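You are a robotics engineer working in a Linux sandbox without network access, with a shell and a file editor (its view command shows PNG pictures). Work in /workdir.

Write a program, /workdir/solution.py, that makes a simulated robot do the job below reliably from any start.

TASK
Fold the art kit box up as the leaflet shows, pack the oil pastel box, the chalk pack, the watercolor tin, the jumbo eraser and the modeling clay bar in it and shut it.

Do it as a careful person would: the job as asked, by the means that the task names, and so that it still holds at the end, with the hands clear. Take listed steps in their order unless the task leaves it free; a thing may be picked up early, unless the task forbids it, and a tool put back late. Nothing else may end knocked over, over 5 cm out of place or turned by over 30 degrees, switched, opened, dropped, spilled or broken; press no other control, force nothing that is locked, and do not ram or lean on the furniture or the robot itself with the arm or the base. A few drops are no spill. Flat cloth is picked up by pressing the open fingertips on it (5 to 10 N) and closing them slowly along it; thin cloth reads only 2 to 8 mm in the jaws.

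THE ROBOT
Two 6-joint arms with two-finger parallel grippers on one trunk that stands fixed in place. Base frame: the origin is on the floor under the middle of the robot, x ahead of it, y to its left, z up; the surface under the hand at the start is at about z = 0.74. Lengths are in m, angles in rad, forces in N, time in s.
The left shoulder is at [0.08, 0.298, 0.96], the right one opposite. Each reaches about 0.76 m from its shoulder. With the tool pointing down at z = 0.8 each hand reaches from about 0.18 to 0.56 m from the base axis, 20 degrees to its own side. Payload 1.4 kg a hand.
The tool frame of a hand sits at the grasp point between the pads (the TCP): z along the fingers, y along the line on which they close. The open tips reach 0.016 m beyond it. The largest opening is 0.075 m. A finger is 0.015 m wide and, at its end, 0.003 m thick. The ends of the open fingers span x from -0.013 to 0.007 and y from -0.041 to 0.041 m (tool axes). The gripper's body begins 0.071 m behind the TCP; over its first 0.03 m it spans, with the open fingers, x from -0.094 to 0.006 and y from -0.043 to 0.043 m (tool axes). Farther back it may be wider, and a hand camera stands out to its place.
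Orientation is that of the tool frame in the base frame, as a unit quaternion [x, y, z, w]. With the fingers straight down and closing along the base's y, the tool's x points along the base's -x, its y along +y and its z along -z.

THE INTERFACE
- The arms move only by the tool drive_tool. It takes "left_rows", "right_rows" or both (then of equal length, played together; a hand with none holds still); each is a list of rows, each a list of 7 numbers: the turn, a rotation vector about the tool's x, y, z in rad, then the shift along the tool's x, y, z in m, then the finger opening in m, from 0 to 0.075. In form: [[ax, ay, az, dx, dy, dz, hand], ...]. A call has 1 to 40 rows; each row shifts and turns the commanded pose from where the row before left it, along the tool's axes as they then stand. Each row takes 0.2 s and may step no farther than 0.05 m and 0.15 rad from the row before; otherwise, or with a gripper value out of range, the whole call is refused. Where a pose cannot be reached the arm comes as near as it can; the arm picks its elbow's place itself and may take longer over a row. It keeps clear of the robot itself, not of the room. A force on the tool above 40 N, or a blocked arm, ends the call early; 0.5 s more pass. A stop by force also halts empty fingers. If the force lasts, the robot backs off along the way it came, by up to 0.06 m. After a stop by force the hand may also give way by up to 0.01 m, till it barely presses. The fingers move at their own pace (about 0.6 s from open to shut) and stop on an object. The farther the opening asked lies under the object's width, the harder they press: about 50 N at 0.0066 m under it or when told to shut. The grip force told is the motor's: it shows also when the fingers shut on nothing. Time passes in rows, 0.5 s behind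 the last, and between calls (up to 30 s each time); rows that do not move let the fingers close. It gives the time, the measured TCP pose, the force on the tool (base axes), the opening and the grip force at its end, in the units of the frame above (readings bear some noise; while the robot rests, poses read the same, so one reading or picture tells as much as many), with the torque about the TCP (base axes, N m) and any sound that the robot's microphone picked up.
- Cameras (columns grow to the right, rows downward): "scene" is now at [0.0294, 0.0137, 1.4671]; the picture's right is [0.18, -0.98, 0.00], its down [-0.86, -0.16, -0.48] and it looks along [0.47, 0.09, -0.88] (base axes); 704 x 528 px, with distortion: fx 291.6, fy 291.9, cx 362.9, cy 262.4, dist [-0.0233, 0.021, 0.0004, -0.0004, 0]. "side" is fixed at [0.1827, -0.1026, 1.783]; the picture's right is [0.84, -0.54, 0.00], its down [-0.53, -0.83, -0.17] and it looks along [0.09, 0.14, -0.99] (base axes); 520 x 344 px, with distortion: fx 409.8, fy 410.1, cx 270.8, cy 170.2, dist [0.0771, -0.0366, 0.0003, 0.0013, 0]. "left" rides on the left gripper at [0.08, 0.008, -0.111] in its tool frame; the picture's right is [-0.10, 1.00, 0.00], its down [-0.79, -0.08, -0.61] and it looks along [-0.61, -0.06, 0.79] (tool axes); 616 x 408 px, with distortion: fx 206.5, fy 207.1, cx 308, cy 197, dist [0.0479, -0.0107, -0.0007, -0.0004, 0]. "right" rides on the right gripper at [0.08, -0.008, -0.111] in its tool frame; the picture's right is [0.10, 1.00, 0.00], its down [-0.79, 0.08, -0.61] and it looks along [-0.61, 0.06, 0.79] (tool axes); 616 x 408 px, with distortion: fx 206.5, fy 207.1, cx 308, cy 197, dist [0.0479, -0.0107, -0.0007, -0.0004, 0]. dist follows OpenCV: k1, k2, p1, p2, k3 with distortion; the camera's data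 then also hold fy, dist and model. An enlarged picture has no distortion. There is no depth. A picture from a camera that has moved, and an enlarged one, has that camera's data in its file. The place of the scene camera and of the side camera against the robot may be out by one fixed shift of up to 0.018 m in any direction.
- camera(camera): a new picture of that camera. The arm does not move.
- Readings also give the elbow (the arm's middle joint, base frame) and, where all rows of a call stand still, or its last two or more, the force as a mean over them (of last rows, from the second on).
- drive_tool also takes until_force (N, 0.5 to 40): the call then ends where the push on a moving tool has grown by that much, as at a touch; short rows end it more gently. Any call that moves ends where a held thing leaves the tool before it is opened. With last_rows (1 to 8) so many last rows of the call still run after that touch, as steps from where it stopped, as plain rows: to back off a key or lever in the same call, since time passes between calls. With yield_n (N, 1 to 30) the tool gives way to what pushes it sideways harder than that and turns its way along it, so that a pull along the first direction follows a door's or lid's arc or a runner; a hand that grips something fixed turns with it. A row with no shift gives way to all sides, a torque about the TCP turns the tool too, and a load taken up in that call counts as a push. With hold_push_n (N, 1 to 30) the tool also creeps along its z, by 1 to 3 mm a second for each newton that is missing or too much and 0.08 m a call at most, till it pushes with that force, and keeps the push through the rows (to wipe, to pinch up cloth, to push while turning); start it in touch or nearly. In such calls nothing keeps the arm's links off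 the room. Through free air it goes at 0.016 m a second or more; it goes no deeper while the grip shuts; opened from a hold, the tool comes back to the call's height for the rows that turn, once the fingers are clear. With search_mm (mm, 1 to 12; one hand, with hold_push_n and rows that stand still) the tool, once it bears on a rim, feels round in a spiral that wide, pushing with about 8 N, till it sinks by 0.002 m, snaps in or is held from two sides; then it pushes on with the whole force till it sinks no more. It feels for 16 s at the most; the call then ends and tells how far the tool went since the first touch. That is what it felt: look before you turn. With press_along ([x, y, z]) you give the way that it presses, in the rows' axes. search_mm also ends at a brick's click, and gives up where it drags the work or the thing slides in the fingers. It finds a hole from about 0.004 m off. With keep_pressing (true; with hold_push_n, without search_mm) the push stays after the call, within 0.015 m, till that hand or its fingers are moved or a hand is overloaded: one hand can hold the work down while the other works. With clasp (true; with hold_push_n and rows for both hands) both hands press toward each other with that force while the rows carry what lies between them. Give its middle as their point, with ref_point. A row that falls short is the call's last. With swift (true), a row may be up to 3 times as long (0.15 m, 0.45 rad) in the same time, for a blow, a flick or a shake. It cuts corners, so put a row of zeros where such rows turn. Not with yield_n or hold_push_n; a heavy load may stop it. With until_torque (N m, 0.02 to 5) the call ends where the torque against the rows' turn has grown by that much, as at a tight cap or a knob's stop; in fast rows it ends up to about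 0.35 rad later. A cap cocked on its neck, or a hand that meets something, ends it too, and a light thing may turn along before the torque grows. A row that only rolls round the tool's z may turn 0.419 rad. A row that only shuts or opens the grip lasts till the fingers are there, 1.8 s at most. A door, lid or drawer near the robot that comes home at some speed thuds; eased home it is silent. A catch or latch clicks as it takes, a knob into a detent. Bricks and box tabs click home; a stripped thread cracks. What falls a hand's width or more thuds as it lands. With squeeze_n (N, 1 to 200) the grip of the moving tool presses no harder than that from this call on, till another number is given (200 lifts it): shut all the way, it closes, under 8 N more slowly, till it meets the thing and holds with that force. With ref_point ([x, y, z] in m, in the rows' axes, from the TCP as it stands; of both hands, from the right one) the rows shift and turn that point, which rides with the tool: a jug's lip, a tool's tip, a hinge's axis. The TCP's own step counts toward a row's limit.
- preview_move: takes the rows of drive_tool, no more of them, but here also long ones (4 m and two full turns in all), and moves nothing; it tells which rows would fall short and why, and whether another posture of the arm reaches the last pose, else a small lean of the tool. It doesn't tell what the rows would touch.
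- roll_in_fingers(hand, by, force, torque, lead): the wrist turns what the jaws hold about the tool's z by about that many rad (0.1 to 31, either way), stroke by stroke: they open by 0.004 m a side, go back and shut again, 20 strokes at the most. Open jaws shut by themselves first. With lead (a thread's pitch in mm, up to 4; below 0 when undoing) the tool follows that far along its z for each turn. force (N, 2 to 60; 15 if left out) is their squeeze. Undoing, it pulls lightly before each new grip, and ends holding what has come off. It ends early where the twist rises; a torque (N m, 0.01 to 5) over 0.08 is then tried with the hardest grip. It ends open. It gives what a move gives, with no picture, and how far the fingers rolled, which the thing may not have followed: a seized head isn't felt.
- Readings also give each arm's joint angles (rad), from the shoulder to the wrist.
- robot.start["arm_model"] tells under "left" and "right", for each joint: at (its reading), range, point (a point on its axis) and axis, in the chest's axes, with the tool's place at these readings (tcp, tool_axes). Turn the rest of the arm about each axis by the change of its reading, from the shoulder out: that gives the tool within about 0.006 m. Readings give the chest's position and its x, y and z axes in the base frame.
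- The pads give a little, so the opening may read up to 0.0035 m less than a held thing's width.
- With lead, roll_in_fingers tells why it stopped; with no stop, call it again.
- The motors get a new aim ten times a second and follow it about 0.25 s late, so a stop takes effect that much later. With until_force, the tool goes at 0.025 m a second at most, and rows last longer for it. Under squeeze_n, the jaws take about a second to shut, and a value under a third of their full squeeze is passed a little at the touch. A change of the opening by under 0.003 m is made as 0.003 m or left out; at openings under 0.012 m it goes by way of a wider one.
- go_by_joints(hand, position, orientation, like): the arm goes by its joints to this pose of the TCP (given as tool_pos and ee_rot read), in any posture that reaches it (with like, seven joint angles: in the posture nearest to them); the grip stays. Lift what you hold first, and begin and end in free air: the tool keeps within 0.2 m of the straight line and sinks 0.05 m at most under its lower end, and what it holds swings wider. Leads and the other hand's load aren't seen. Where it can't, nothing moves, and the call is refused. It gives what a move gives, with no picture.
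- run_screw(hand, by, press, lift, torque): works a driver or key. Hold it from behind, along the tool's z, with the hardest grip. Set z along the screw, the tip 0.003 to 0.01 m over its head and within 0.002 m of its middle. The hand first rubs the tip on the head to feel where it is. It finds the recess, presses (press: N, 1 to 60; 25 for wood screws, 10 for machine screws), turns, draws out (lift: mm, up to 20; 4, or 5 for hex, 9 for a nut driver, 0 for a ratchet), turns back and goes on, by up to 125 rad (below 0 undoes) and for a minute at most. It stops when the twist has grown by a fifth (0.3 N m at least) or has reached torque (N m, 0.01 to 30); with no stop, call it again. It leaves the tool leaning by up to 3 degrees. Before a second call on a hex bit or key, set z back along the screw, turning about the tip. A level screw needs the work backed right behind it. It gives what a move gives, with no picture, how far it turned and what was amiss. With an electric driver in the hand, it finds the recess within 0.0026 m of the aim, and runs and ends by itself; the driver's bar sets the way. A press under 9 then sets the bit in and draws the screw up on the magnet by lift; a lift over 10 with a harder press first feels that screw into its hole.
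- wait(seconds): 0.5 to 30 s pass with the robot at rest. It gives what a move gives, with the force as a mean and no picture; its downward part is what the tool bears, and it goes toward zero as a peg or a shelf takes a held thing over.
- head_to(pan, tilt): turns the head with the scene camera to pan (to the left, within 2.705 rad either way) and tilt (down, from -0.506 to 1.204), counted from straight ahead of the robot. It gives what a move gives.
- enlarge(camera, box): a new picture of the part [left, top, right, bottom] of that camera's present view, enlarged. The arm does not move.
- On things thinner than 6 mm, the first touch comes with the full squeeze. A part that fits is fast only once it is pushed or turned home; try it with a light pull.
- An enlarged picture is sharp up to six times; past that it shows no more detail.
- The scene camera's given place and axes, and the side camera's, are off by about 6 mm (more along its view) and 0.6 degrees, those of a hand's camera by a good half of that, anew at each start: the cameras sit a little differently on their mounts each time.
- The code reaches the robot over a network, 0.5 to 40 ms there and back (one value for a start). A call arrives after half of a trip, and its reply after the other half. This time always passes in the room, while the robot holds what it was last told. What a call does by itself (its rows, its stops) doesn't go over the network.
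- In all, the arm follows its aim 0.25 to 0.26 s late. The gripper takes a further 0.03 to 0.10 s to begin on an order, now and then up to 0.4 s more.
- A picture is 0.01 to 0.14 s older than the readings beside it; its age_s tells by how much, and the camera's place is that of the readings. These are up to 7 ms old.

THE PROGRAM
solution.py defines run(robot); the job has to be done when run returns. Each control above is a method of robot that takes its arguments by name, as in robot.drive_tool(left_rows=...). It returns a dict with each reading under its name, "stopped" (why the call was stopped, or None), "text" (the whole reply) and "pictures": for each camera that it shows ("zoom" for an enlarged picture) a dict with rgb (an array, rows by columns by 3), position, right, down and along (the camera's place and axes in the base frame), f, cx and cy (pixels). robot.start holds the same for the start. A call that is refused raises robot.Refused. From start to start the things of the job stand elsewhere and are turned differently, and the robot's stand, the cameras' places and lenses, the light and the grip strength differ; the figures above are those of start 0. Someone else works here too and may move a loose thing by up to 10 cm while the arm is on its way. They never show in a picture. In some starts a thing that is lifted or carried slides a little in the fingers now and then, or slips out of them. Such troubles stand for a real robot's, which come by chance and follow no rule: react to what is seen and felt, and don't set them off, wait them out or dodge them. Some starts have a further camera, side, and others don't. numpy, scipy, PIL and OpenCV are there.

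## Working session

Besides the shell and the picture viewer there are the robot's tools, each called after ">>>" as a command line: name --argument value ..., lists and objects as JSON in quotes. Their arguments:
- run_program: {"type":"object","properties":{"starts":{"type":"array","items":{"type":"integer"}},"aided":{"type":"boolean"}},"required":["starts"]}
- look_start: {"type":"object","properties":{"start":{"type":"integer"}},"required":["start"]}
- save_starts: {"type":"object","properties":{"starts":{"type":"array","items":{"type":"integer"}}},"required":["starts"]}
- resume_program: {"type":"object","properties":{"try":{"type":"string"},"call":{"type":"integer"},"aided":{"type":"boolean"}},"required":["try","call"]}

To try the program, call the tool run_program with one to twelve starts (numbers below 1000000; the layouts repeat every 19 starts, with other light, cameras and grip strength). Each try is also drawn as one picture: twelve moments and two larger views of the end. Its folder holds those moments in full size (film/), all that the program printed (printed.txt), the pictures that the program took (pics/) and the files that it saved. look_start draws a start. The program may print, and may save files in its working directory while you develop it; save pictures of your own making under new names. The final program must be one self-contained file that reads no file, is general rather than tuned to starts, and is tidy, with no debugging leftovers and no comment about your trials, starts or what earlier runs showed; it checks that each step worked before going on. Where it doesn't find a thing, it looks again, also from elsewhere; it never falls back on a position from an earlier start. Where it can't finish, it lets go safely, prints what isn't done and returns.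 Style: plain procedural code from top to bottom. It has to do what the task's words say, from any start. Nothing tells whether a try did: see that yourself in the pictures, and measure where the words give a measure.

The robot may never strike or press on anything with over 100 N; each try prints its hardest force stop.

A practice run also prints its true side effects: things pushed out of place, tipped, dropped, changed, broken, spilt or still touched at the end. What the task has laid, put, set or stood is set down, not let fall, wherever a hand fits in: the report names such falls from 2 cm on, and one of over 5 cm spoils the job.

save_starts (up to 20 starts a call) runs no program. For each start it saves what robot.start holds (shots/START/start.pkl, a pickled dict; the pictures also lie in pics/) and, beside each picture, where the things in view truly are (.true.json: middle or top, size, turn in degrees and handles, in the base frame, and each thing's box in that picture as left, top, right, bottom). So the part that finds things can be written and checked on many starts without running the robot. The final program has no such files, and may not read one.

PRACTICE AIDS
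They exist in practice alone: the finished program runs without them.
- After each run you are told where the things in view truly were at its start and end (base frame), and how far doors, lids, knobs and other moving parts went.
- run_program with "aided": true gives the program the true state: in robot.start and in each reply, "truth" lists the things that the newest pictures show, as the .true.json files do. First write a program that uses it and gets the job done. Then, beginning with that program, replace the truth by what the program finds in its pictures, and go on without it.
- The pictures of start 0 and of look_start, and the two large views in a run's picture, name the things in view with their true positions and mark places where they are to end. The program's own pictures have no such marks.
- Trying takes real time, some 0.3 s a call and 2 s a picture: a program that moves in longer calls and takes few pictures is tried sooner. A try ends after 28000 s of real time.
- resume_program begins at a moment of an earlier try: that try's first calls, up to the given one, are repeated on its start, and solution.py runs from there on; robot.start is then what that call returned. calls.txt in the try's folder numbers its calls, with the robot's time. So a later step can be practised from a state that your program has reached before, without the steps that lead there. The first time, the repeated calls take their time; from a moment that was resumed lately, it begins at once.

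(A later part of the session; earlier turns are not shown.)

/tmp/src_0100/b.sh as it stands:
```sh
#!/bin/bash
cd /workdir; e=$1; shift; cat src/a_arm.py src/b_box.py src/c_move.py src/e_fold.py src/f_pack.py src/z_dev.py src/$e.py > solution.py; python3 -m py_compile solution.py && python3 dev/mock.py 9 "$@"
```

```bash
cd /workdir; wc -l src/*.py; cat src/b.sh; cat src/a_arm.py src/b_box.py
```

```text
   167 src/a_arm.py
    97 src/b_box.py
   305 src/c_move.py
   338 src/d_see.py
   407 src/e_fold.py
   231 src/f_pack.py
    76 src/g_main.py
     5 src/x1.py
    14 src/x10.py
     5 src/x2.py
    32 src/x3.py
    36 src/x4.py
    12 src/x5.py
     5 src/x6.py
    33 src/x7.py
     4 src/x8.py
    16 src/x9.py
   116 src/z_dev.py
  1899 total
#!/bin/bash
# b.sh NAME [runs/dir logindex]: build solution.py (dev version), optionally with the state of an earlier run
cd /workdir; cat src/a_arm.py src/b_box.py src/c_move.py src/d_see.py src/e_fold.py src/f_pack.py $(ls src/g_*.py 2>/dev/null) src/z_dev.py src/$1.py > solution.py
if [ -n "$2" ]; then python3 - $2 $3 <<'P'
import sys, pickle, base64, zlib
e = pickle.load(open(sys.argv[1] + '/log.pkl', 'rb'))[int(sys.argv[2])]
s = open('solution.py').read().replace('RESUME = None', 'RESUME = ' + repr(base64.b64encode(zlib.compress(pickle.dumps((e['S'], e['TRUE']))))))
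open('solution.py', 'w').write(s)
P
python3 dev/at.py $2 $3; fi
python3 -m pyflakes solution.py 2>/dev/null | grep -v redefinition; python3 -m py_compile solution.py
import re
from contextlib import suppress

import cv2
import numpy as np
from scipy.ndimage import label, map_coordinates, median_filter
from scipy.spatial import cKDTree
from scipy.spatial.distance import cdist
from scipy.spatial.transform import Rotation

# ---------------------------------------------------------------- the arms

HANDS = ('left', 'right')
OTHER = {'left': 'right', 'right': 'left'}
SIGN = {'left': np.array([-1, 1, 1, 1, -1, -1.]), 'right': np.ones(6)}
ROOT = {'left': np.array([0.06, 0.3, 0.96]), 'right': np.array([0.06, -0.3, 0.96])}
LOW = np.array([-2.583, -1.536, 0.035, -1.536, 0.035, -2.059])
HIGH = np.array([3.019, 2.059, 3.054, 1.536, 3.107, 2.059])
WRIST_TO_TCP = np.array([0.044, 0, 0.1663])
STIFFNESS = np.array([80, 80, 80, 10, 10.5, 10])            # of the joints' drives, N m / rad
FLEX = np.radians([0.05, 0.05, 0.06, 0.4, 0.4, 0.4])        # give beyond the encoders, rad / N m
SAG = np.radians([0, 0.1, 0.1, 0.5, 0, 0])                  # the same under the arm's own weight
LAG = np.radians([0.32, 0.8, 0.55, 0.45, 0.45, 0.42])       # by which friction holds a joint back
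TIP = np.array([0.001, 0, 0.016])                           # end of the shut fingers, tool axes
TABLE = 0.74
U, V, Z = np.eye(3)

# Balls that fill an arm: link (0 tool, 1 wrist, 2 forearm, 3 upper arm), middle and radius in mm, and
# 1 if there is a mirrored twin, 2 if both ride on the fingers.
BALLS = np.array([
    (0, 4, 4, 14, 5, 2), (0, 3, 2, -15, 6, 2), (0, 6, 6, -35, 9, 2), (0, -33, -1, -32, 11, 2),
    (0, -99, 7, -65, 6, 2), (0, 8, 19, -59, 5, 2), (0, -91, 44, -70, 7, 1), (0, -45, 51, -70, 10, 1),
    (0, 0, 46, -67, 5, 1), (0, -44, 0, -100, 26, 0), (0, -46, 0, -159, 36, 0), (0, 92, 0, -122, 17, 0),
    (0, 52, 0, -113, 15, 0), (1, -2, 0, 14, 53, 0), (1, 14, 0, 68, 29, 0), (1, -74, 0, 85, 30, 0),
    (1, -68, 0, 53, 36, 0), (1, -84, 19, 79, 18, 1), (1, -40, 17, 99, 18, 1), (1, -39, 14, 23, 22, 1),
    (2, -68, 18, 228, 35, 1), (2, -58, 0, 180, 40, 0), (2, -60, 0, 120, 37, 0), (2, -58, 0, 60, 40, 0),
    (2, -40, 0, 5, 48, 0), (2, -2, 0, 6, 66, 0), (3, 0, 0, 170, 48, 0), (3, 0, 0, 90, 48, 0)], float)
MIRROR = np.r_[np.ones(len(BALLS)), -np.ones((BALLS[:, 5] > 0).sum())]
BALLS = np.r_[BALLS, BALLS[BALLS[:, 5] > 0]]
RADII = BALLS[:, 4] / 1000


def turn(axis, angle):
    """Rotation matrices about a coordinate axis (0, 1 or 2)."""
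    c, s = np.cos(angle), np.sin(angle)
    i, j = (axis + 1) % 3, (axis + 2) % 3
    R = np.zeros(np.shape(angle) + (3, 3))
    R[..., axis, axis] = 1
    R[..., i, i] = R[..., j, j] = c
    R[..., i, j], R[..., j, i] = -s, s
    return R


def pose(R, p):
    T = np.zeros(np.broadcast_shapes(np.shape(R)[:-2], np.shape(p)[:-1]) + (4, 4))
    T[..., :3, :3], T[..., :3, 3], T[..., 3, 3] = R, p, 1
    return T


def carry(T, p):
    """Points p, given in the frame T, in the frame that T is given in."""
    return (T[..., :3, :3] @ np.asarray(p, float)[..., None])[..., 0] + T[..., :3, 3]


def unit(v):
    return np.asarray(v, float) / np.linalg.norm(v, axis=-1, keepdims=True)


def swing(degrees, start, toward=Z):
    """The direction `start`, turned by so many degrees toward another, square to it."""
    a = np.radians(degrees)
    return np.cos(a) * np.asarray(start, float) + np.sin(a) * np.asarray(toward, float)


def heading(degrees):
    return swing(degrees, U, V)


def axes(z, x):
    """Tool axes with the fingers along z and x as near to the given one as can be."""
    z = unit(z)
    y = unit(np.cross(z, x))
    return np.stack([np.cross(y, z), y, np.broadcast_to(z, y.shape)], -1)


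def chain(hand, q):
    """For joint angles q: a point on each joint's axis, the axes, and the tool's pose."""
    a = q * SIGN[hand]
    R1 = turn(2, a[..., 0])
    R2 = R1 @ turn(1, a[..., 1])
    R3 = R2 @ turn(1, a[..., 2])
    R4 = R3 @ turn(1, a[..., 3])
    R5 = R4 @ turn(0, SIGN[hand][4] * (q[..., 4] - np.pi / 2))
    R6 = R5 @ turn(2, a[..., 5])
    shoulder = ROOT[hand] + R1 @ [0.02, 0, 0]
    elbow = shoulder + R2 @ [0, 0, 0.264]
    bend = elbow + R3 @ [-0.06, 0, 0.245]
    wrist = bend + R4 @ [0, 0, 0.074]
    points = np.stack([ROOT[hand] + 0 * wrist, shoulder, elbow, bend, wrist, wrist], -2)
    lines = np.stack([R1[..., 2], R1[..., 1], R1[..., 1], R1[..., 1], R4[..., 0], R5[..., 2]], -2)
    return points, lines * SIGN[hand][:, None], pose(R6, wrist + R6 @ WRIST_TO_TCP)


def tool_at(hand, q):
    return chain(hand, q)[2]


def joints_for(hand, T):
    """Joint angles, elbow up, for tool poses T; the arm is straight where it cannot reach."""
    R = T[..., :3, :3]
    w = T[..., :3, 3] - R @ WRIST_TO_TCP - ROOT[hand]
    yaw = np.arctan2(w[..., 1], w[..., 0])
    M = turn(2, -yaw) @ R
    pitch = np.arctan2(M[..., 0, 2], M[..., 2, 2]) % (2 * np.pi)
    r = np.hypot(w[..., 0], w[..., 1]) - 0.02 - 0.074 * np.sin(pitch)
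    z = w[..., 2] - 0.074 * np.cos(pitch)
    upper, fore = 0.264, np.hypot(0.245, 0.06)
    b = np.arccos(np.clip((r * r + z * z - upper ** 2 - fore ** 2) / (2 * upper * fore), -1, 1))
    q2 = np.arctan2(r, z) - np.arctan2(fore * np.sin(b), upper + fore * np.cos(b))
    q3 = b + np.arctan2(0.06, 0.245)
    q = np.stack([yaw, q2, q3, pitch - q2 - q3, -np.arcsin(np.clip(M[..., 1, 2], -1, 1)),
                  np.arctan2(M[..., 1, 0], M[..., 1, 1])], -1)
    return q * SIGN[hand] + [0, 0, 0, 0, np.pi / 2, 0]


def margin(q):
    """How far (rad) the joints are from their limits and from a straight arm."""
    return np.minimum(np.minimum(q - LOW, HIGH - q).min(-1), (q[..., 2] - 0.39) / 2)


def weight_torques(hand, q):
    points, lines, T = chain(hand, q)
    middles = np.stack([(points[..., k, :] + points[..., k + 1, :]) / 2 for k in (1, 2, 3, 4)]
                       + [carry(T, [-0.044, 0, -0.09])], -2)
    masses = np.array([1.24, 0.85, 0.46, 0.35, 0.65]) * (np.arange(6)[:, None] <= np.arange(1, 6))
    moments = np.cross(middles[..., None, :, :] - points[..., None, :], -9.81 * Z)
    return np.einsum('jk,...jki,...ji->...j', masses, moments, lines)


def push_torques(hand, q, at, load):
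    """Joint torques for a force at the tool point `at` and a moment (six numbers)."""
    points, lines, T = chain(hand, q)
    arms = np.cross(lines, carry(T, at)[..., None, :] - points)
    return (np.concatenate([arms, lines], -1) * load[..., None, :]).sum(-1)


def balls(hand, q, opening):
    """Middles of the balls that fill the arm."""
    points, _, T = chain(hand, q)
    R1, pitch = turn(2, SIGN[hand][0] * q[..., 0]), np.cumsum(q[..., 1:4], -1)
    links = np.stack([T] + [pose(R1 @ turn(1, pitch[..., k - 1]), points[..., k, :]) for k in (3, 2, 1)], -3)
    c = np.broadcast_to(BALLS[:, 1:4] / 1000, q.shape[:-1] + (len(BALLS), 3)).copy()
    c[..., 1] = (c[..., 1] + (BALLS[:, 5] == 2) * np.asarray(opening)[..., None] / 2) * MIRROR
    return carry(links[..., BALLS[:, 0].astype(int), :, :], c)


def trunk_gap(c):
    """Room between an arm's balls and the robot's own stand."""
    dx, dz = c[..., 0] - 0.165, c[..., 2] - 0.872
    return (np.where((dx > 0) & (dz > 0), np.hypot(dx, dz), np.maximum(dx, dz)) - RADII).min(-1)


def arm_gap(a, b):
    """Room between each arm posture in a and all of the other arm's postures in b."""
    d = cdist(a.reshape(-1, 3), b.reshape(-1, 3)) - np.tile(RADII, len(b))
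    return (d.min(1).reshape(len(a), -1) - RADII).min(1) + 0.008


# ---------------------------------------------------------------- the box
# Box frame: origin under the middle of the floor, u along the front wall and away from the robot,
# v toward the front wall, z up. Lengths in this frame are in mm.

CARD = 3.0
SIDE_U, FRONT_V, EAR_V, WALL = 111.2, 91.6, 88.2, 53.1


def mirrored(half):
    return half + [(-u, v) for u, v in half[::-1]]


def blank():
    """Panels of the flat blank: name -> (parent, point on the crease, way out from it, outline)."""
    panels = {
        'floor': (None, (0, 0), U, mirrored([(111.2, -91.6), (111.2, 91.6)])),
        'front': ('floor', (0, 91.6), V, mirrored([(112, 91.6), (112, 144.7)])),
        'top': ('front', (0, 144.7), V, mirrored([(108.5, 144.7), (108.5, 151.1)])),
        'inner': ('top', (0, 151.1), V, mirrored([(108.3, 151.1), (105.5, 201.3), (78, 201.3), (76.5, 204.3),
                                                  (45.5, 204.3), (44, 201.3)])),
        'back': ('floor', (0, -91.6), -V, mirrored([(111, -144.8), (111, -91.6)])),
        'lid': ('back', (0, -144.8), -V, mirrored([(107, -317.5), (107, -144.8)])),
        'flap': ('lid', (0, -317.5), -V, mirrored([(90.3, -361.7), (102, -317.5)]))}
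    for side, s in (('far', 1), ('near', -1)):
        wall = [(111.2, -88.2), (163.8, -88.2), (163.8, 88.2), (111.2, 88.2)]
        wing = [(107, -310), (151.5, -293), (151.5, -200), (139, -177), (127, -161), (117, -154), (107, -151)]
        ear = [(114.5, 88.2), (162.3, 88.2), (162.3, 127), (152, 147.5), (114.5, 147.5)]
        panels[side] = ('floor', (s * 111.2, 0), s * U, [(s * u, v) for u, v in wall])
        panels[side + ' wing'] = ('lid', (s * 107, 0), s * U, [(s * u, v) for u, v in wing])
        for end, e in (('front', 1), ('back', -1)):
            panels[f'{side} {end}'] = (side, (0, e * 88.2), e * V, [(s * u, e * v) for u, v in ear])
    return panels


PANELS = blank()


def panel_frames(angles):
    """For crease angles in degrees: where each panel has gone from the flat blank, in the box frame."""
    frames = {}
    for name, (parent, point, out, _) in PANELS.items():
        R = turn(int(out[0] != 0), np.radians(angles.get(name, 0)) * (out[1] - out[0]))
        hinge = np.array([*point, CARD / 2])
        frames[name] = frames[parent] @ pose(R, hinge - R @ hinge) if parent else np.eye(4)
    return frames


def inside(outline, points):
    a = np.array(outline, float)
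    b = np.roll(a, -1, 0)
    u, v = points[..., :1], points[..., 1:2]
    spans = (a[:, 1] > v) != (b[:, 1] > v)
    cut = a[:, 0] + (v - a[:, 1]) * (b[:, 0] - a[:, 0]) / (b[:, 1] - a[:, 1] + 1e-9)
    return (spans & (u < cut)).sum(-1) % 2 == 1


def panel_points(name, step=8):
    a = np.array(PANELS[name][3], float)
    grid = np.mgrid[a[:, 0].min() + 1:a[:, 0].max():step, a[:, 1].min() + 1:a[:, 1].max():step].reshape(2, -1).T
    rim = [np.linspace(p, q, int(np.linalg.norm(q - p) / step) + 2) for p, q in zip(a, np.roll(a, -1, 0))]
    flat = np.concatenate([grid[inside(a, grid)], *rim])
    return np.c_[flat, np.full(len(flat), CARD / 2)]


PANEL_POINTS = {name: panel_points(name) for name in PANELS}



def blank_map():
    """Which panel covers each square millimetre of the flat blank, or -1."""
    grid = np.mgrid[-400:400, -400:400].transpose(1, 2, 0) + 0.5
    return np.max([np.where(inside(panel[3], grid), k, -1) for k, panel in enumerate(PANELS.values())], 0)


BLANK_MAP = blank_map()


def panel_at(points):
    cell = np.clip(points[..., :2] + 400, 0, 799).astype(int)
    return BLANK_MAP[cell[..., 0], cell[..., 1]]


def rim_points(step=5):
    """Points on the panels' outlines: place, outward direction, panel, and the panel beyond (-1 at a cut edge)."""
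    rows = []
    for k, (_, _, _, outline) in enumerate(PANELS.values()):
        a = np.array(outline, float)
        for p, q in zip(a, np.roll(a, -1, 0)):
            count, out = int(np.linalg.norm(q - p) / step), unit([q[1] - p[1], p[0] - q[0]])
            out = -out if inside(a, (p + q) / 2 + out) else out
            rows += [(*(p + (i + 0.5) / count * (q - p)), CARD / 2, *out, 0, k) for i in range(count)]
    rows = np.array(rows)
    return rows[:, :3], rows[:, 3:6], rows[:, 6].astype(int), panel_at(rows[:, :3] + 1.2 * rows[:, 3:6])


RIM, RIM_OUT, RIM_PANEL, RIM_BEYOND = rim_points()
```

```bash
cd /workdir; cat src/c_move.py
```

```text
# ---------------------------------------------------------------- moving
# A stop on a hand's way is a dict: the tool's true pose T, the opening w, and the force f that
# the tool point `at` is to exert there. The soft joints are told so much beyond it as that takes.

class Trouble(Exception):
    """A step did not go as it should."""


S = {}      # what is known: the robot, its last readings and commands, the box, the calibration


def stop(point, R, w=0, force=(0, 0, 0), finger=0, other=(0, 0, 0)):
    """The fingertip at a point (box frame); finger: +1 or -1 for the pad of one finger, 0 for the middle.
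    `other` is the force that the other finger exerts."""
    at = TIP + finger * w / 2000 * V
    T = pose(R, np.asarray(point, float) / 1000 - R @ at)
    load = np.array([np.add(force, other), np.cross(-finger * w / 1000 * R[:, 1], other)])
    return dict(T=S['box'] @ T, w=w / 1000, f=(load @ S['box'][:3, :3].T).ravel(), at=at)


def stacked(path):
    return {k: np.array([p[k] for p in path]) for k in ('T', 'w', 'f', 'at')}


def joint_error(hand, q):
    """By how much the joints truly stand beyond their readings."""
    return S['offset'][hand] + S['sag'][hand] * weight_torques(hand, q)


def joints_told(hand, p):
    q = joints_for(hand, p['T'])
    return q - joint_error(hand, q) + push_torques(hand, q, p['at'], p['f']) * (1 / STIFFNESS + FLEX)


def read_pose(hand):
    r = S['reading']
    return pose(Rotation.from_quat(r[hand + '_ee_rot']).as_matrix(), r[hand + '_tool_pos'])


def joints_under_load(hand):
    """The joints' readings, less what they give under the push of the tool."""
    q = joints_for(hand, read_pose(hand))
    return q - FLEX * STIFFNESS * (joints_for(hand, S['told'][hand]) - q - LAG * S['slip'][hand])


def true_pose(hand):
    q = joints_under_load(hand)
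    return tool_at(hand, q + joint_error(hand, q))


def in_box(points):
    return carry(np.linalg.inv(S['box']), points) * 1000


def in_room(points):
    return carry(S['box'], np.asarray(points, float) / 1000)


def fingertip(hand):
    return in_box(carry(true_pose(hand), S['aim'][hand]['at']))


def start_from_reading(hand):
    S['told'][hand] = read_pose(hand)
    S['slip'][hand] = np.zeros(6)
    w = S['aim'][hand]['w'] if hand in S['aim'] else min(S['reading'][hand + '_gripper_width'], 0.075)
    S['aim'][hand] = dict(T=true_pose(hand), w=w, f=np.zeros(6), at=TIP)


def call(name, **arguments):
    reply = getattr(S['robot'], name)(**arguments)
    if 'left_tool_pos' in reply:
        S['reading'] = reply
    return reply


def distance(A, B):
    return np.linalg.norm(A[:3, 3] - B[:3, 3]), Rotation.from_matrix(A[:3, :3].T @ B[:3, :3]).magnitude()


def between(A, B, t):
    spin = Rotation.from_matrix(A[:3, :3].T @ B[:3, :3]).as_rotvec()
    return pose(A[:3, :3] @ Rotation.from_rotvec(t * spin).as_matrix(), A[:3, 3] + t * (B[:3, 3] - A[:3, 3]))


def blend(a, b, t):
    p = {k: a[k] + (b[k] - a[k]) * t for k in ('w', 'f', 'at')}
    p['T'] = between(a['T'], b['T'], t)
    p['T'][:3, 3] += (1 - t) * carry(a['T'], a['at']) + t * carry(b['T'], b['at']) - carry(p['T'], p['at'])
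    return p


def rows_for(poses, openings, start):
    steps = np.linalg.inv(np.array([start] + poses[:-1])) @ np.array(poses)
    spins = Rotation.from_matrix(steps[:, :3, :3]).as_rotvec()
    return np.c_[spins, steps[:, :3, 3], np.clip(openings, 0, 0.075)].tolist()


def play(states, holding, options):
    """Drive through these states (hand -> told pose, aim, friction) in rows of the allowed size."""
    rows, before = [], S['told']
    for state in states:
        splits = int(max(max(np.array(distance(before[h], state[h][0])) / [0.0495, 0.149]) for h in state)) + 1
        rows += [{h: (between(before[h], told, k / splits), aim, slip) for h, (told, aim, slip) in state.items()}
                 for k in range(1, splits + 1)]
        before = {h: state[h][0] for h in state}
    for first in range(0, len(rows), 40):
        part = rows[first:first + 40]
        arguments = {h + '_rows': rows_for([row[h][0] for row in part], [row[h][1]['w'] for row in part],
                                           S['told'][h]) for h in part[0]}
        answer = S['robot'].preview_move(**arguments)['text']
        if 'fall short' in answer:
            raise Trouble('no way for the arms: ' + answer[:200])
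        stopped = call('drive_tool', **arguments, **options)['stopped']
        done = re.search(r'row (\d+)', stopped or '')
        done = min(int(done[1]), len(part)) if done else len(part)
        for h in part[0]:
            S['told'][h], S['aim'][h], S['slip'][h] = part[done - 1][h]
        if stopped:
            idle = {h: (S['told'][h], S['aim'][h], S['slip'][h]) for h in HANDS}
            for h in HANDS:
                start_from_reading(h)
            if holding or 'left the tool' not in stopped:
                raise Trouble(stopped)
            return play([idle | row for row in rows[first + done:]] or [idle], holding, options)


def go(paths, step=30, rest=0, holding=False, **options):
    """Play the hands' paths (hand -> list of stops) together, so many mm a row at most."""
    aim, slip = ({h: S[k][h] for h in paths} for k in ('aim', 'slip'))
    states = []
    for i in range(max(len(path) for path in paths.values())):
        begin, end = dict(aim), {h: path[min(i, len(path) - 1)] for h, path in paths.items()}
        parts = max(np.ceil(max(np.array([*distance(begin[h]['T'], end[h]['T']),
                                          np.linalg.norm(begin[h]['f'] - end[h]['f'])])
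                                / [step / 1000, 0.125, 3])) for h in paths)
        for t in np.arange(1, max(parts, 1) + 1) / max(parts, 1):
            states.append({})
            for h in paths:
                p = blend(begin[h], end[h], t)
                moved = joints_for(h, p['T']) - joints_for(h, aim[h]['T'])
                aim[h], slip[h] = p, np.clip(slip[h] + moved / 0.002, -1, 1)
                q = joints_told(h, p) + LAG * slip[h]
                if min(margin(q), margin(joints_for(h, p['T']))) < 0.005:
                    raise Trouble(f'the {h} hand cannot reach')
                states[-1][h] = tool_at(h, q), p, slip[h]
    play(states + states[-1:] * rest, holding, options)


def move(hand, *path, **options):
    go({hand: path}, **options)


def raised(p, mm, w=None):
    """The same stop, higher and with no push."""
    return dict(p, T=pose(np.eye(3), mm / 1000 * Z) @ p['T'], f=np.zeros(6), w=p['w'] if w is None else w / 1000)


def parked(hand):
    """Out of the scene camera's way, with the hand's camera on the box."""
    s = 1 if hand == 'left' else -1
    R = axes([0.3, -0.22 * s, -0.8], heading(180 - 30 * s))
    return dict(T=pose(R, [0.33, 0.4 * s - 0.1, TABLE + 0.28]), w=0, f=np.zeros(6), at=TIP)


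def aloft(hand, p, height):
    """The stop raised to this height at least, as near to that as the joints allow."""
    p = raised(p, 1000 * max(height - carry(p['T'], TIP)[2], 0))
    q = np.clip(joints_for(hand, p['T']), LOW + [0.1, 0.1, 0.5, 0.1, 0.1, 0.05], HIGH - [0.1, 0.1, 0.1, 0.1, 0.1, 0.05])
    return dict(p, T=tool_at(hand, q))


def flight(hand, start, goal, height, count):
    """Up to a safe height, across by the joints, and down to the goal."""
    up, over = aloft(hand, start, height), aloft(hand, goal, height)
    q = np.linspace(joints_for(hand, up['T']), joints_for(hand, over['T']), count + 1)[1:]
    return [up] + [aloft(hand, dict(over, T=T), height) for T in tool_at(hand, q)] + [goal]


def least_gap(starts, paths):
    """Least room between the arms while they play these paths together."""
    count, c = max(len(path) for path in paths.values()), {}
    for h in HANDS:
        path = [starts[h]] + paths.get(h, [])
        p = stacked(path + path[-1:] * (count + 1 - len(path)))
        q = joints_told(h, p)
        c[h] = balls(h, np.linspace(q[:-1], q[1:], 4)[1:], np.maximum(p['w'][:-1], p['w'][1:]))
    apart = np.linalg.norm(c['left'][..., None, :] - c['right'][..., None, :, :], axis=-1)
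    return (apart - RADII - RADII[:, None]).min() + 0.008


def travel(goals):
    """Take hands (hand -> stop) through free air: together if there is room, else one after the other."""
    height = in_room([0, 0, max(120, 45 + max(carry(frame, PANEL_POINTS[name])[:, 2].max()
                                              for name, frame in panel_frames(S['angles']).items()))])[2]
    orders = [[goals]]
    for h in goals:
        mine, others = {h: goals[h]}, {k: goals[k] for k in goals if k != h}
        orders += [[mine, others], [{h: parked(h)}, others, mine]]
    rated = []
    for order in orders:
        now, legs, gap = dict(S['aim']), [], 1
        for leg in filter(None, order):
            turns = max(np.abs(joints_for(h, now[h]['T']) - joints_for(h, leg[h]['T'])).max() for h in leg)
            legs.append({h: flight(h, now[h], leg[h], height, int(turns / 0.1) + 1) for h in leg})
            gap = min(gap, least_gap(now, legs[-1]))
            now.update(leg)
        rated.append((min(gap, 0.02) - 0.001 * len(legs), legs))
    for paths in max(rated, key=lambda way: way[0])[1]:
        go(paths, step=45)


def let_go():
    """Take the push off each hand that is down, open it a little and draw it back."""
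    for hand in HANDS:
        loose = raised(S['aim'][hand], 0, max(1000 * S['aim'][hand]['w'], S['reading'][hand + '_gripper_width'] * 1000 + 8))
        loose['w'] = min(loose['w'], 0.075)
        if distance(loose['T'], parked(hand)['T'])[0] > 0.03:
            for away in (raised(dict(loose, T=loose['T'] @ pose(np.eye(3), -0.045 * Z)), 10), raised(loose, 30)):
                with suppress(Trouble):
                    move(hand, loose, loose, away, step=15, squeeze_n=200)
                    break


# ---------------------------------------------------------------- choosing postures

def leaflet_gap(points):
    """How far these points lie in front of the leaflet, which leans back from its foot, or beside it."""
    x, y, z = np.moveaxis(carry(np.linalg.inv(S['leaflet']), points), -1, 0)
    return np.maximum(0.4 * z - x, np.abs(y) - S['leaflet width'] / 2)


def room_around(c):
    """Room between an arm's balls and the stand or the leaflet."""
    return np.minimum(trunk_gap(c), (leaflet_gap(c) - RADII).min(-1) + 0.01)


def box_cloud(*states, names=PANELS):
    """These panels where they stand off the table, in each set of crease angles, for distance queries."""
    points = [carry(frame, PANEL_POINTS[name]) for angles in states
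              for name, frame in panel_frames(angles).items() if name in names]
    points = np.concatenate(points)
    return cKDTree(in_room(np.r_[points[points[:, 2] > 8], [[0, 0, 2000]]]))


def room_along(hand, path):
    """Least joint margin and gap to the stand on a path, and the arm's balls as it is and as it is told."""
    p = stacked(path)
    q = np.array([joints_for(hand, p['T']), joints_told(hand, p)])
    c = balls(hand, q, p['w'])
    return margin(q).min(), min(room_around(c[0]).min(), trunk_gap(c[1]).min()), c


def holds(hand, spots, force, cloud):
    """Ways to press the shut fingers on one of these spots (u, v, z, cost), the best first."""
    tilts = [-Z] + [swing(t, -Z, heading(a)) for t in (8, 16, 24, 32, 40) for a in range(0, 360, 30)]
    R = np.array([axes(z, heading(a)) for z in tilts for a in range(0, 360, 20)])
    R, spot = np.tile(R, (len(spots), 1, 1)), np.repeat(np.array(spots, float), len(R), 0)
    p = dict(T=S['box'] @ pose(R, spot[:, :3] / 1000 - R @ TIP), f=np.r_[S['box'][:3, :3] @ force, 0, 0, 0], at=TIP)
    q = np.array([joints_for(hand, p['T']), joints_told(hand, p)])
    room = margin(q).min(0)
    beyond = np.linalg.norm(np.diff(tool_at(hand, q)[..., :3, 3], axis=0)[0], axis=1)
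    cost = spot[:, 3] + 10 * beyond + 5 * np.maximum(0.25 - room, 0)
    good = np.flatnonzero((room > 0.1) & (beyond < 0.1))
    good = good[np.argsort(cost[good])]
    c = balls(hand, q[:, good], 0)
    over_table = (c[0, :, :, 2] - RADII)[:, BALLS[:, 3] != 14].min(1) - S['box'][2, 3]
    off_box = (cloud.query(c[0], distance_upper_bound=0.1)[0] - RADII).min(1)
    free = (np.minimum(room_around(c[0]), trunk_gap(c[1])) > 0.02) & (over_table > 0.015) & (off_box > 0.012)
    return dict(R=R[good[free]], spot=spot[good[free], :3], cost=cost[good[free]], balls=c[:, free])


def reachable(ways):
    """Those of the ways (cost, hand, stops by stage) that the arm can go, the best first, with the arm's balls."""
    rated = []
    for cost, hand, stops in ways:
        room, gap, c = room_along(hand, [p for stage in stops.values() for p in stage])
        if room > 0.03 and gap > 0.008:
            rated.append((cost + 10 * max(0.15 - room, 0) + 100 * max(0.02 - gap, 0), hand, stops, c))
    if not rated:
        raise Trouble('no posture found')
    return sorted(rated, key=lambda way: way[0])


def choose(ways, spots, force, cloud):
    """Of these ways the best one, with a hold of the other hand that keeps clear."""
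    best, options = (np.inf,), {}
    for cost, hand, tag, c in reachable(ways)[:40]:
        if hand not in options:
            options[hand] = holds(OTHER[hand], spots, force, cloud)
        hold = options[hand]
        for first in range(0, min(len(hold['cost']), 3000), 300):
            part = slice(first, first + 300)
            if cost + hold['cost'][first] > best[0]:
                break
            gap = np.minimum(arm_gap(hold['balls'][0, part], c[0]), arm_gap(hold['balls'][1, part], c[1]))
            total = cost + hold['cost'][part] + 100 * np.maximum(0.022 - gap, 0) + 1e3 * (gap < 0.01)
            k = total.argmin()
            if total[k] < best[0]:
                best = (total[k], hand, tag, hold['spot'][first + k], hold['R'][first + k], gap[k])
    if best[0] > 1e3:
        raise Trouble('no posture found')
    return best
```

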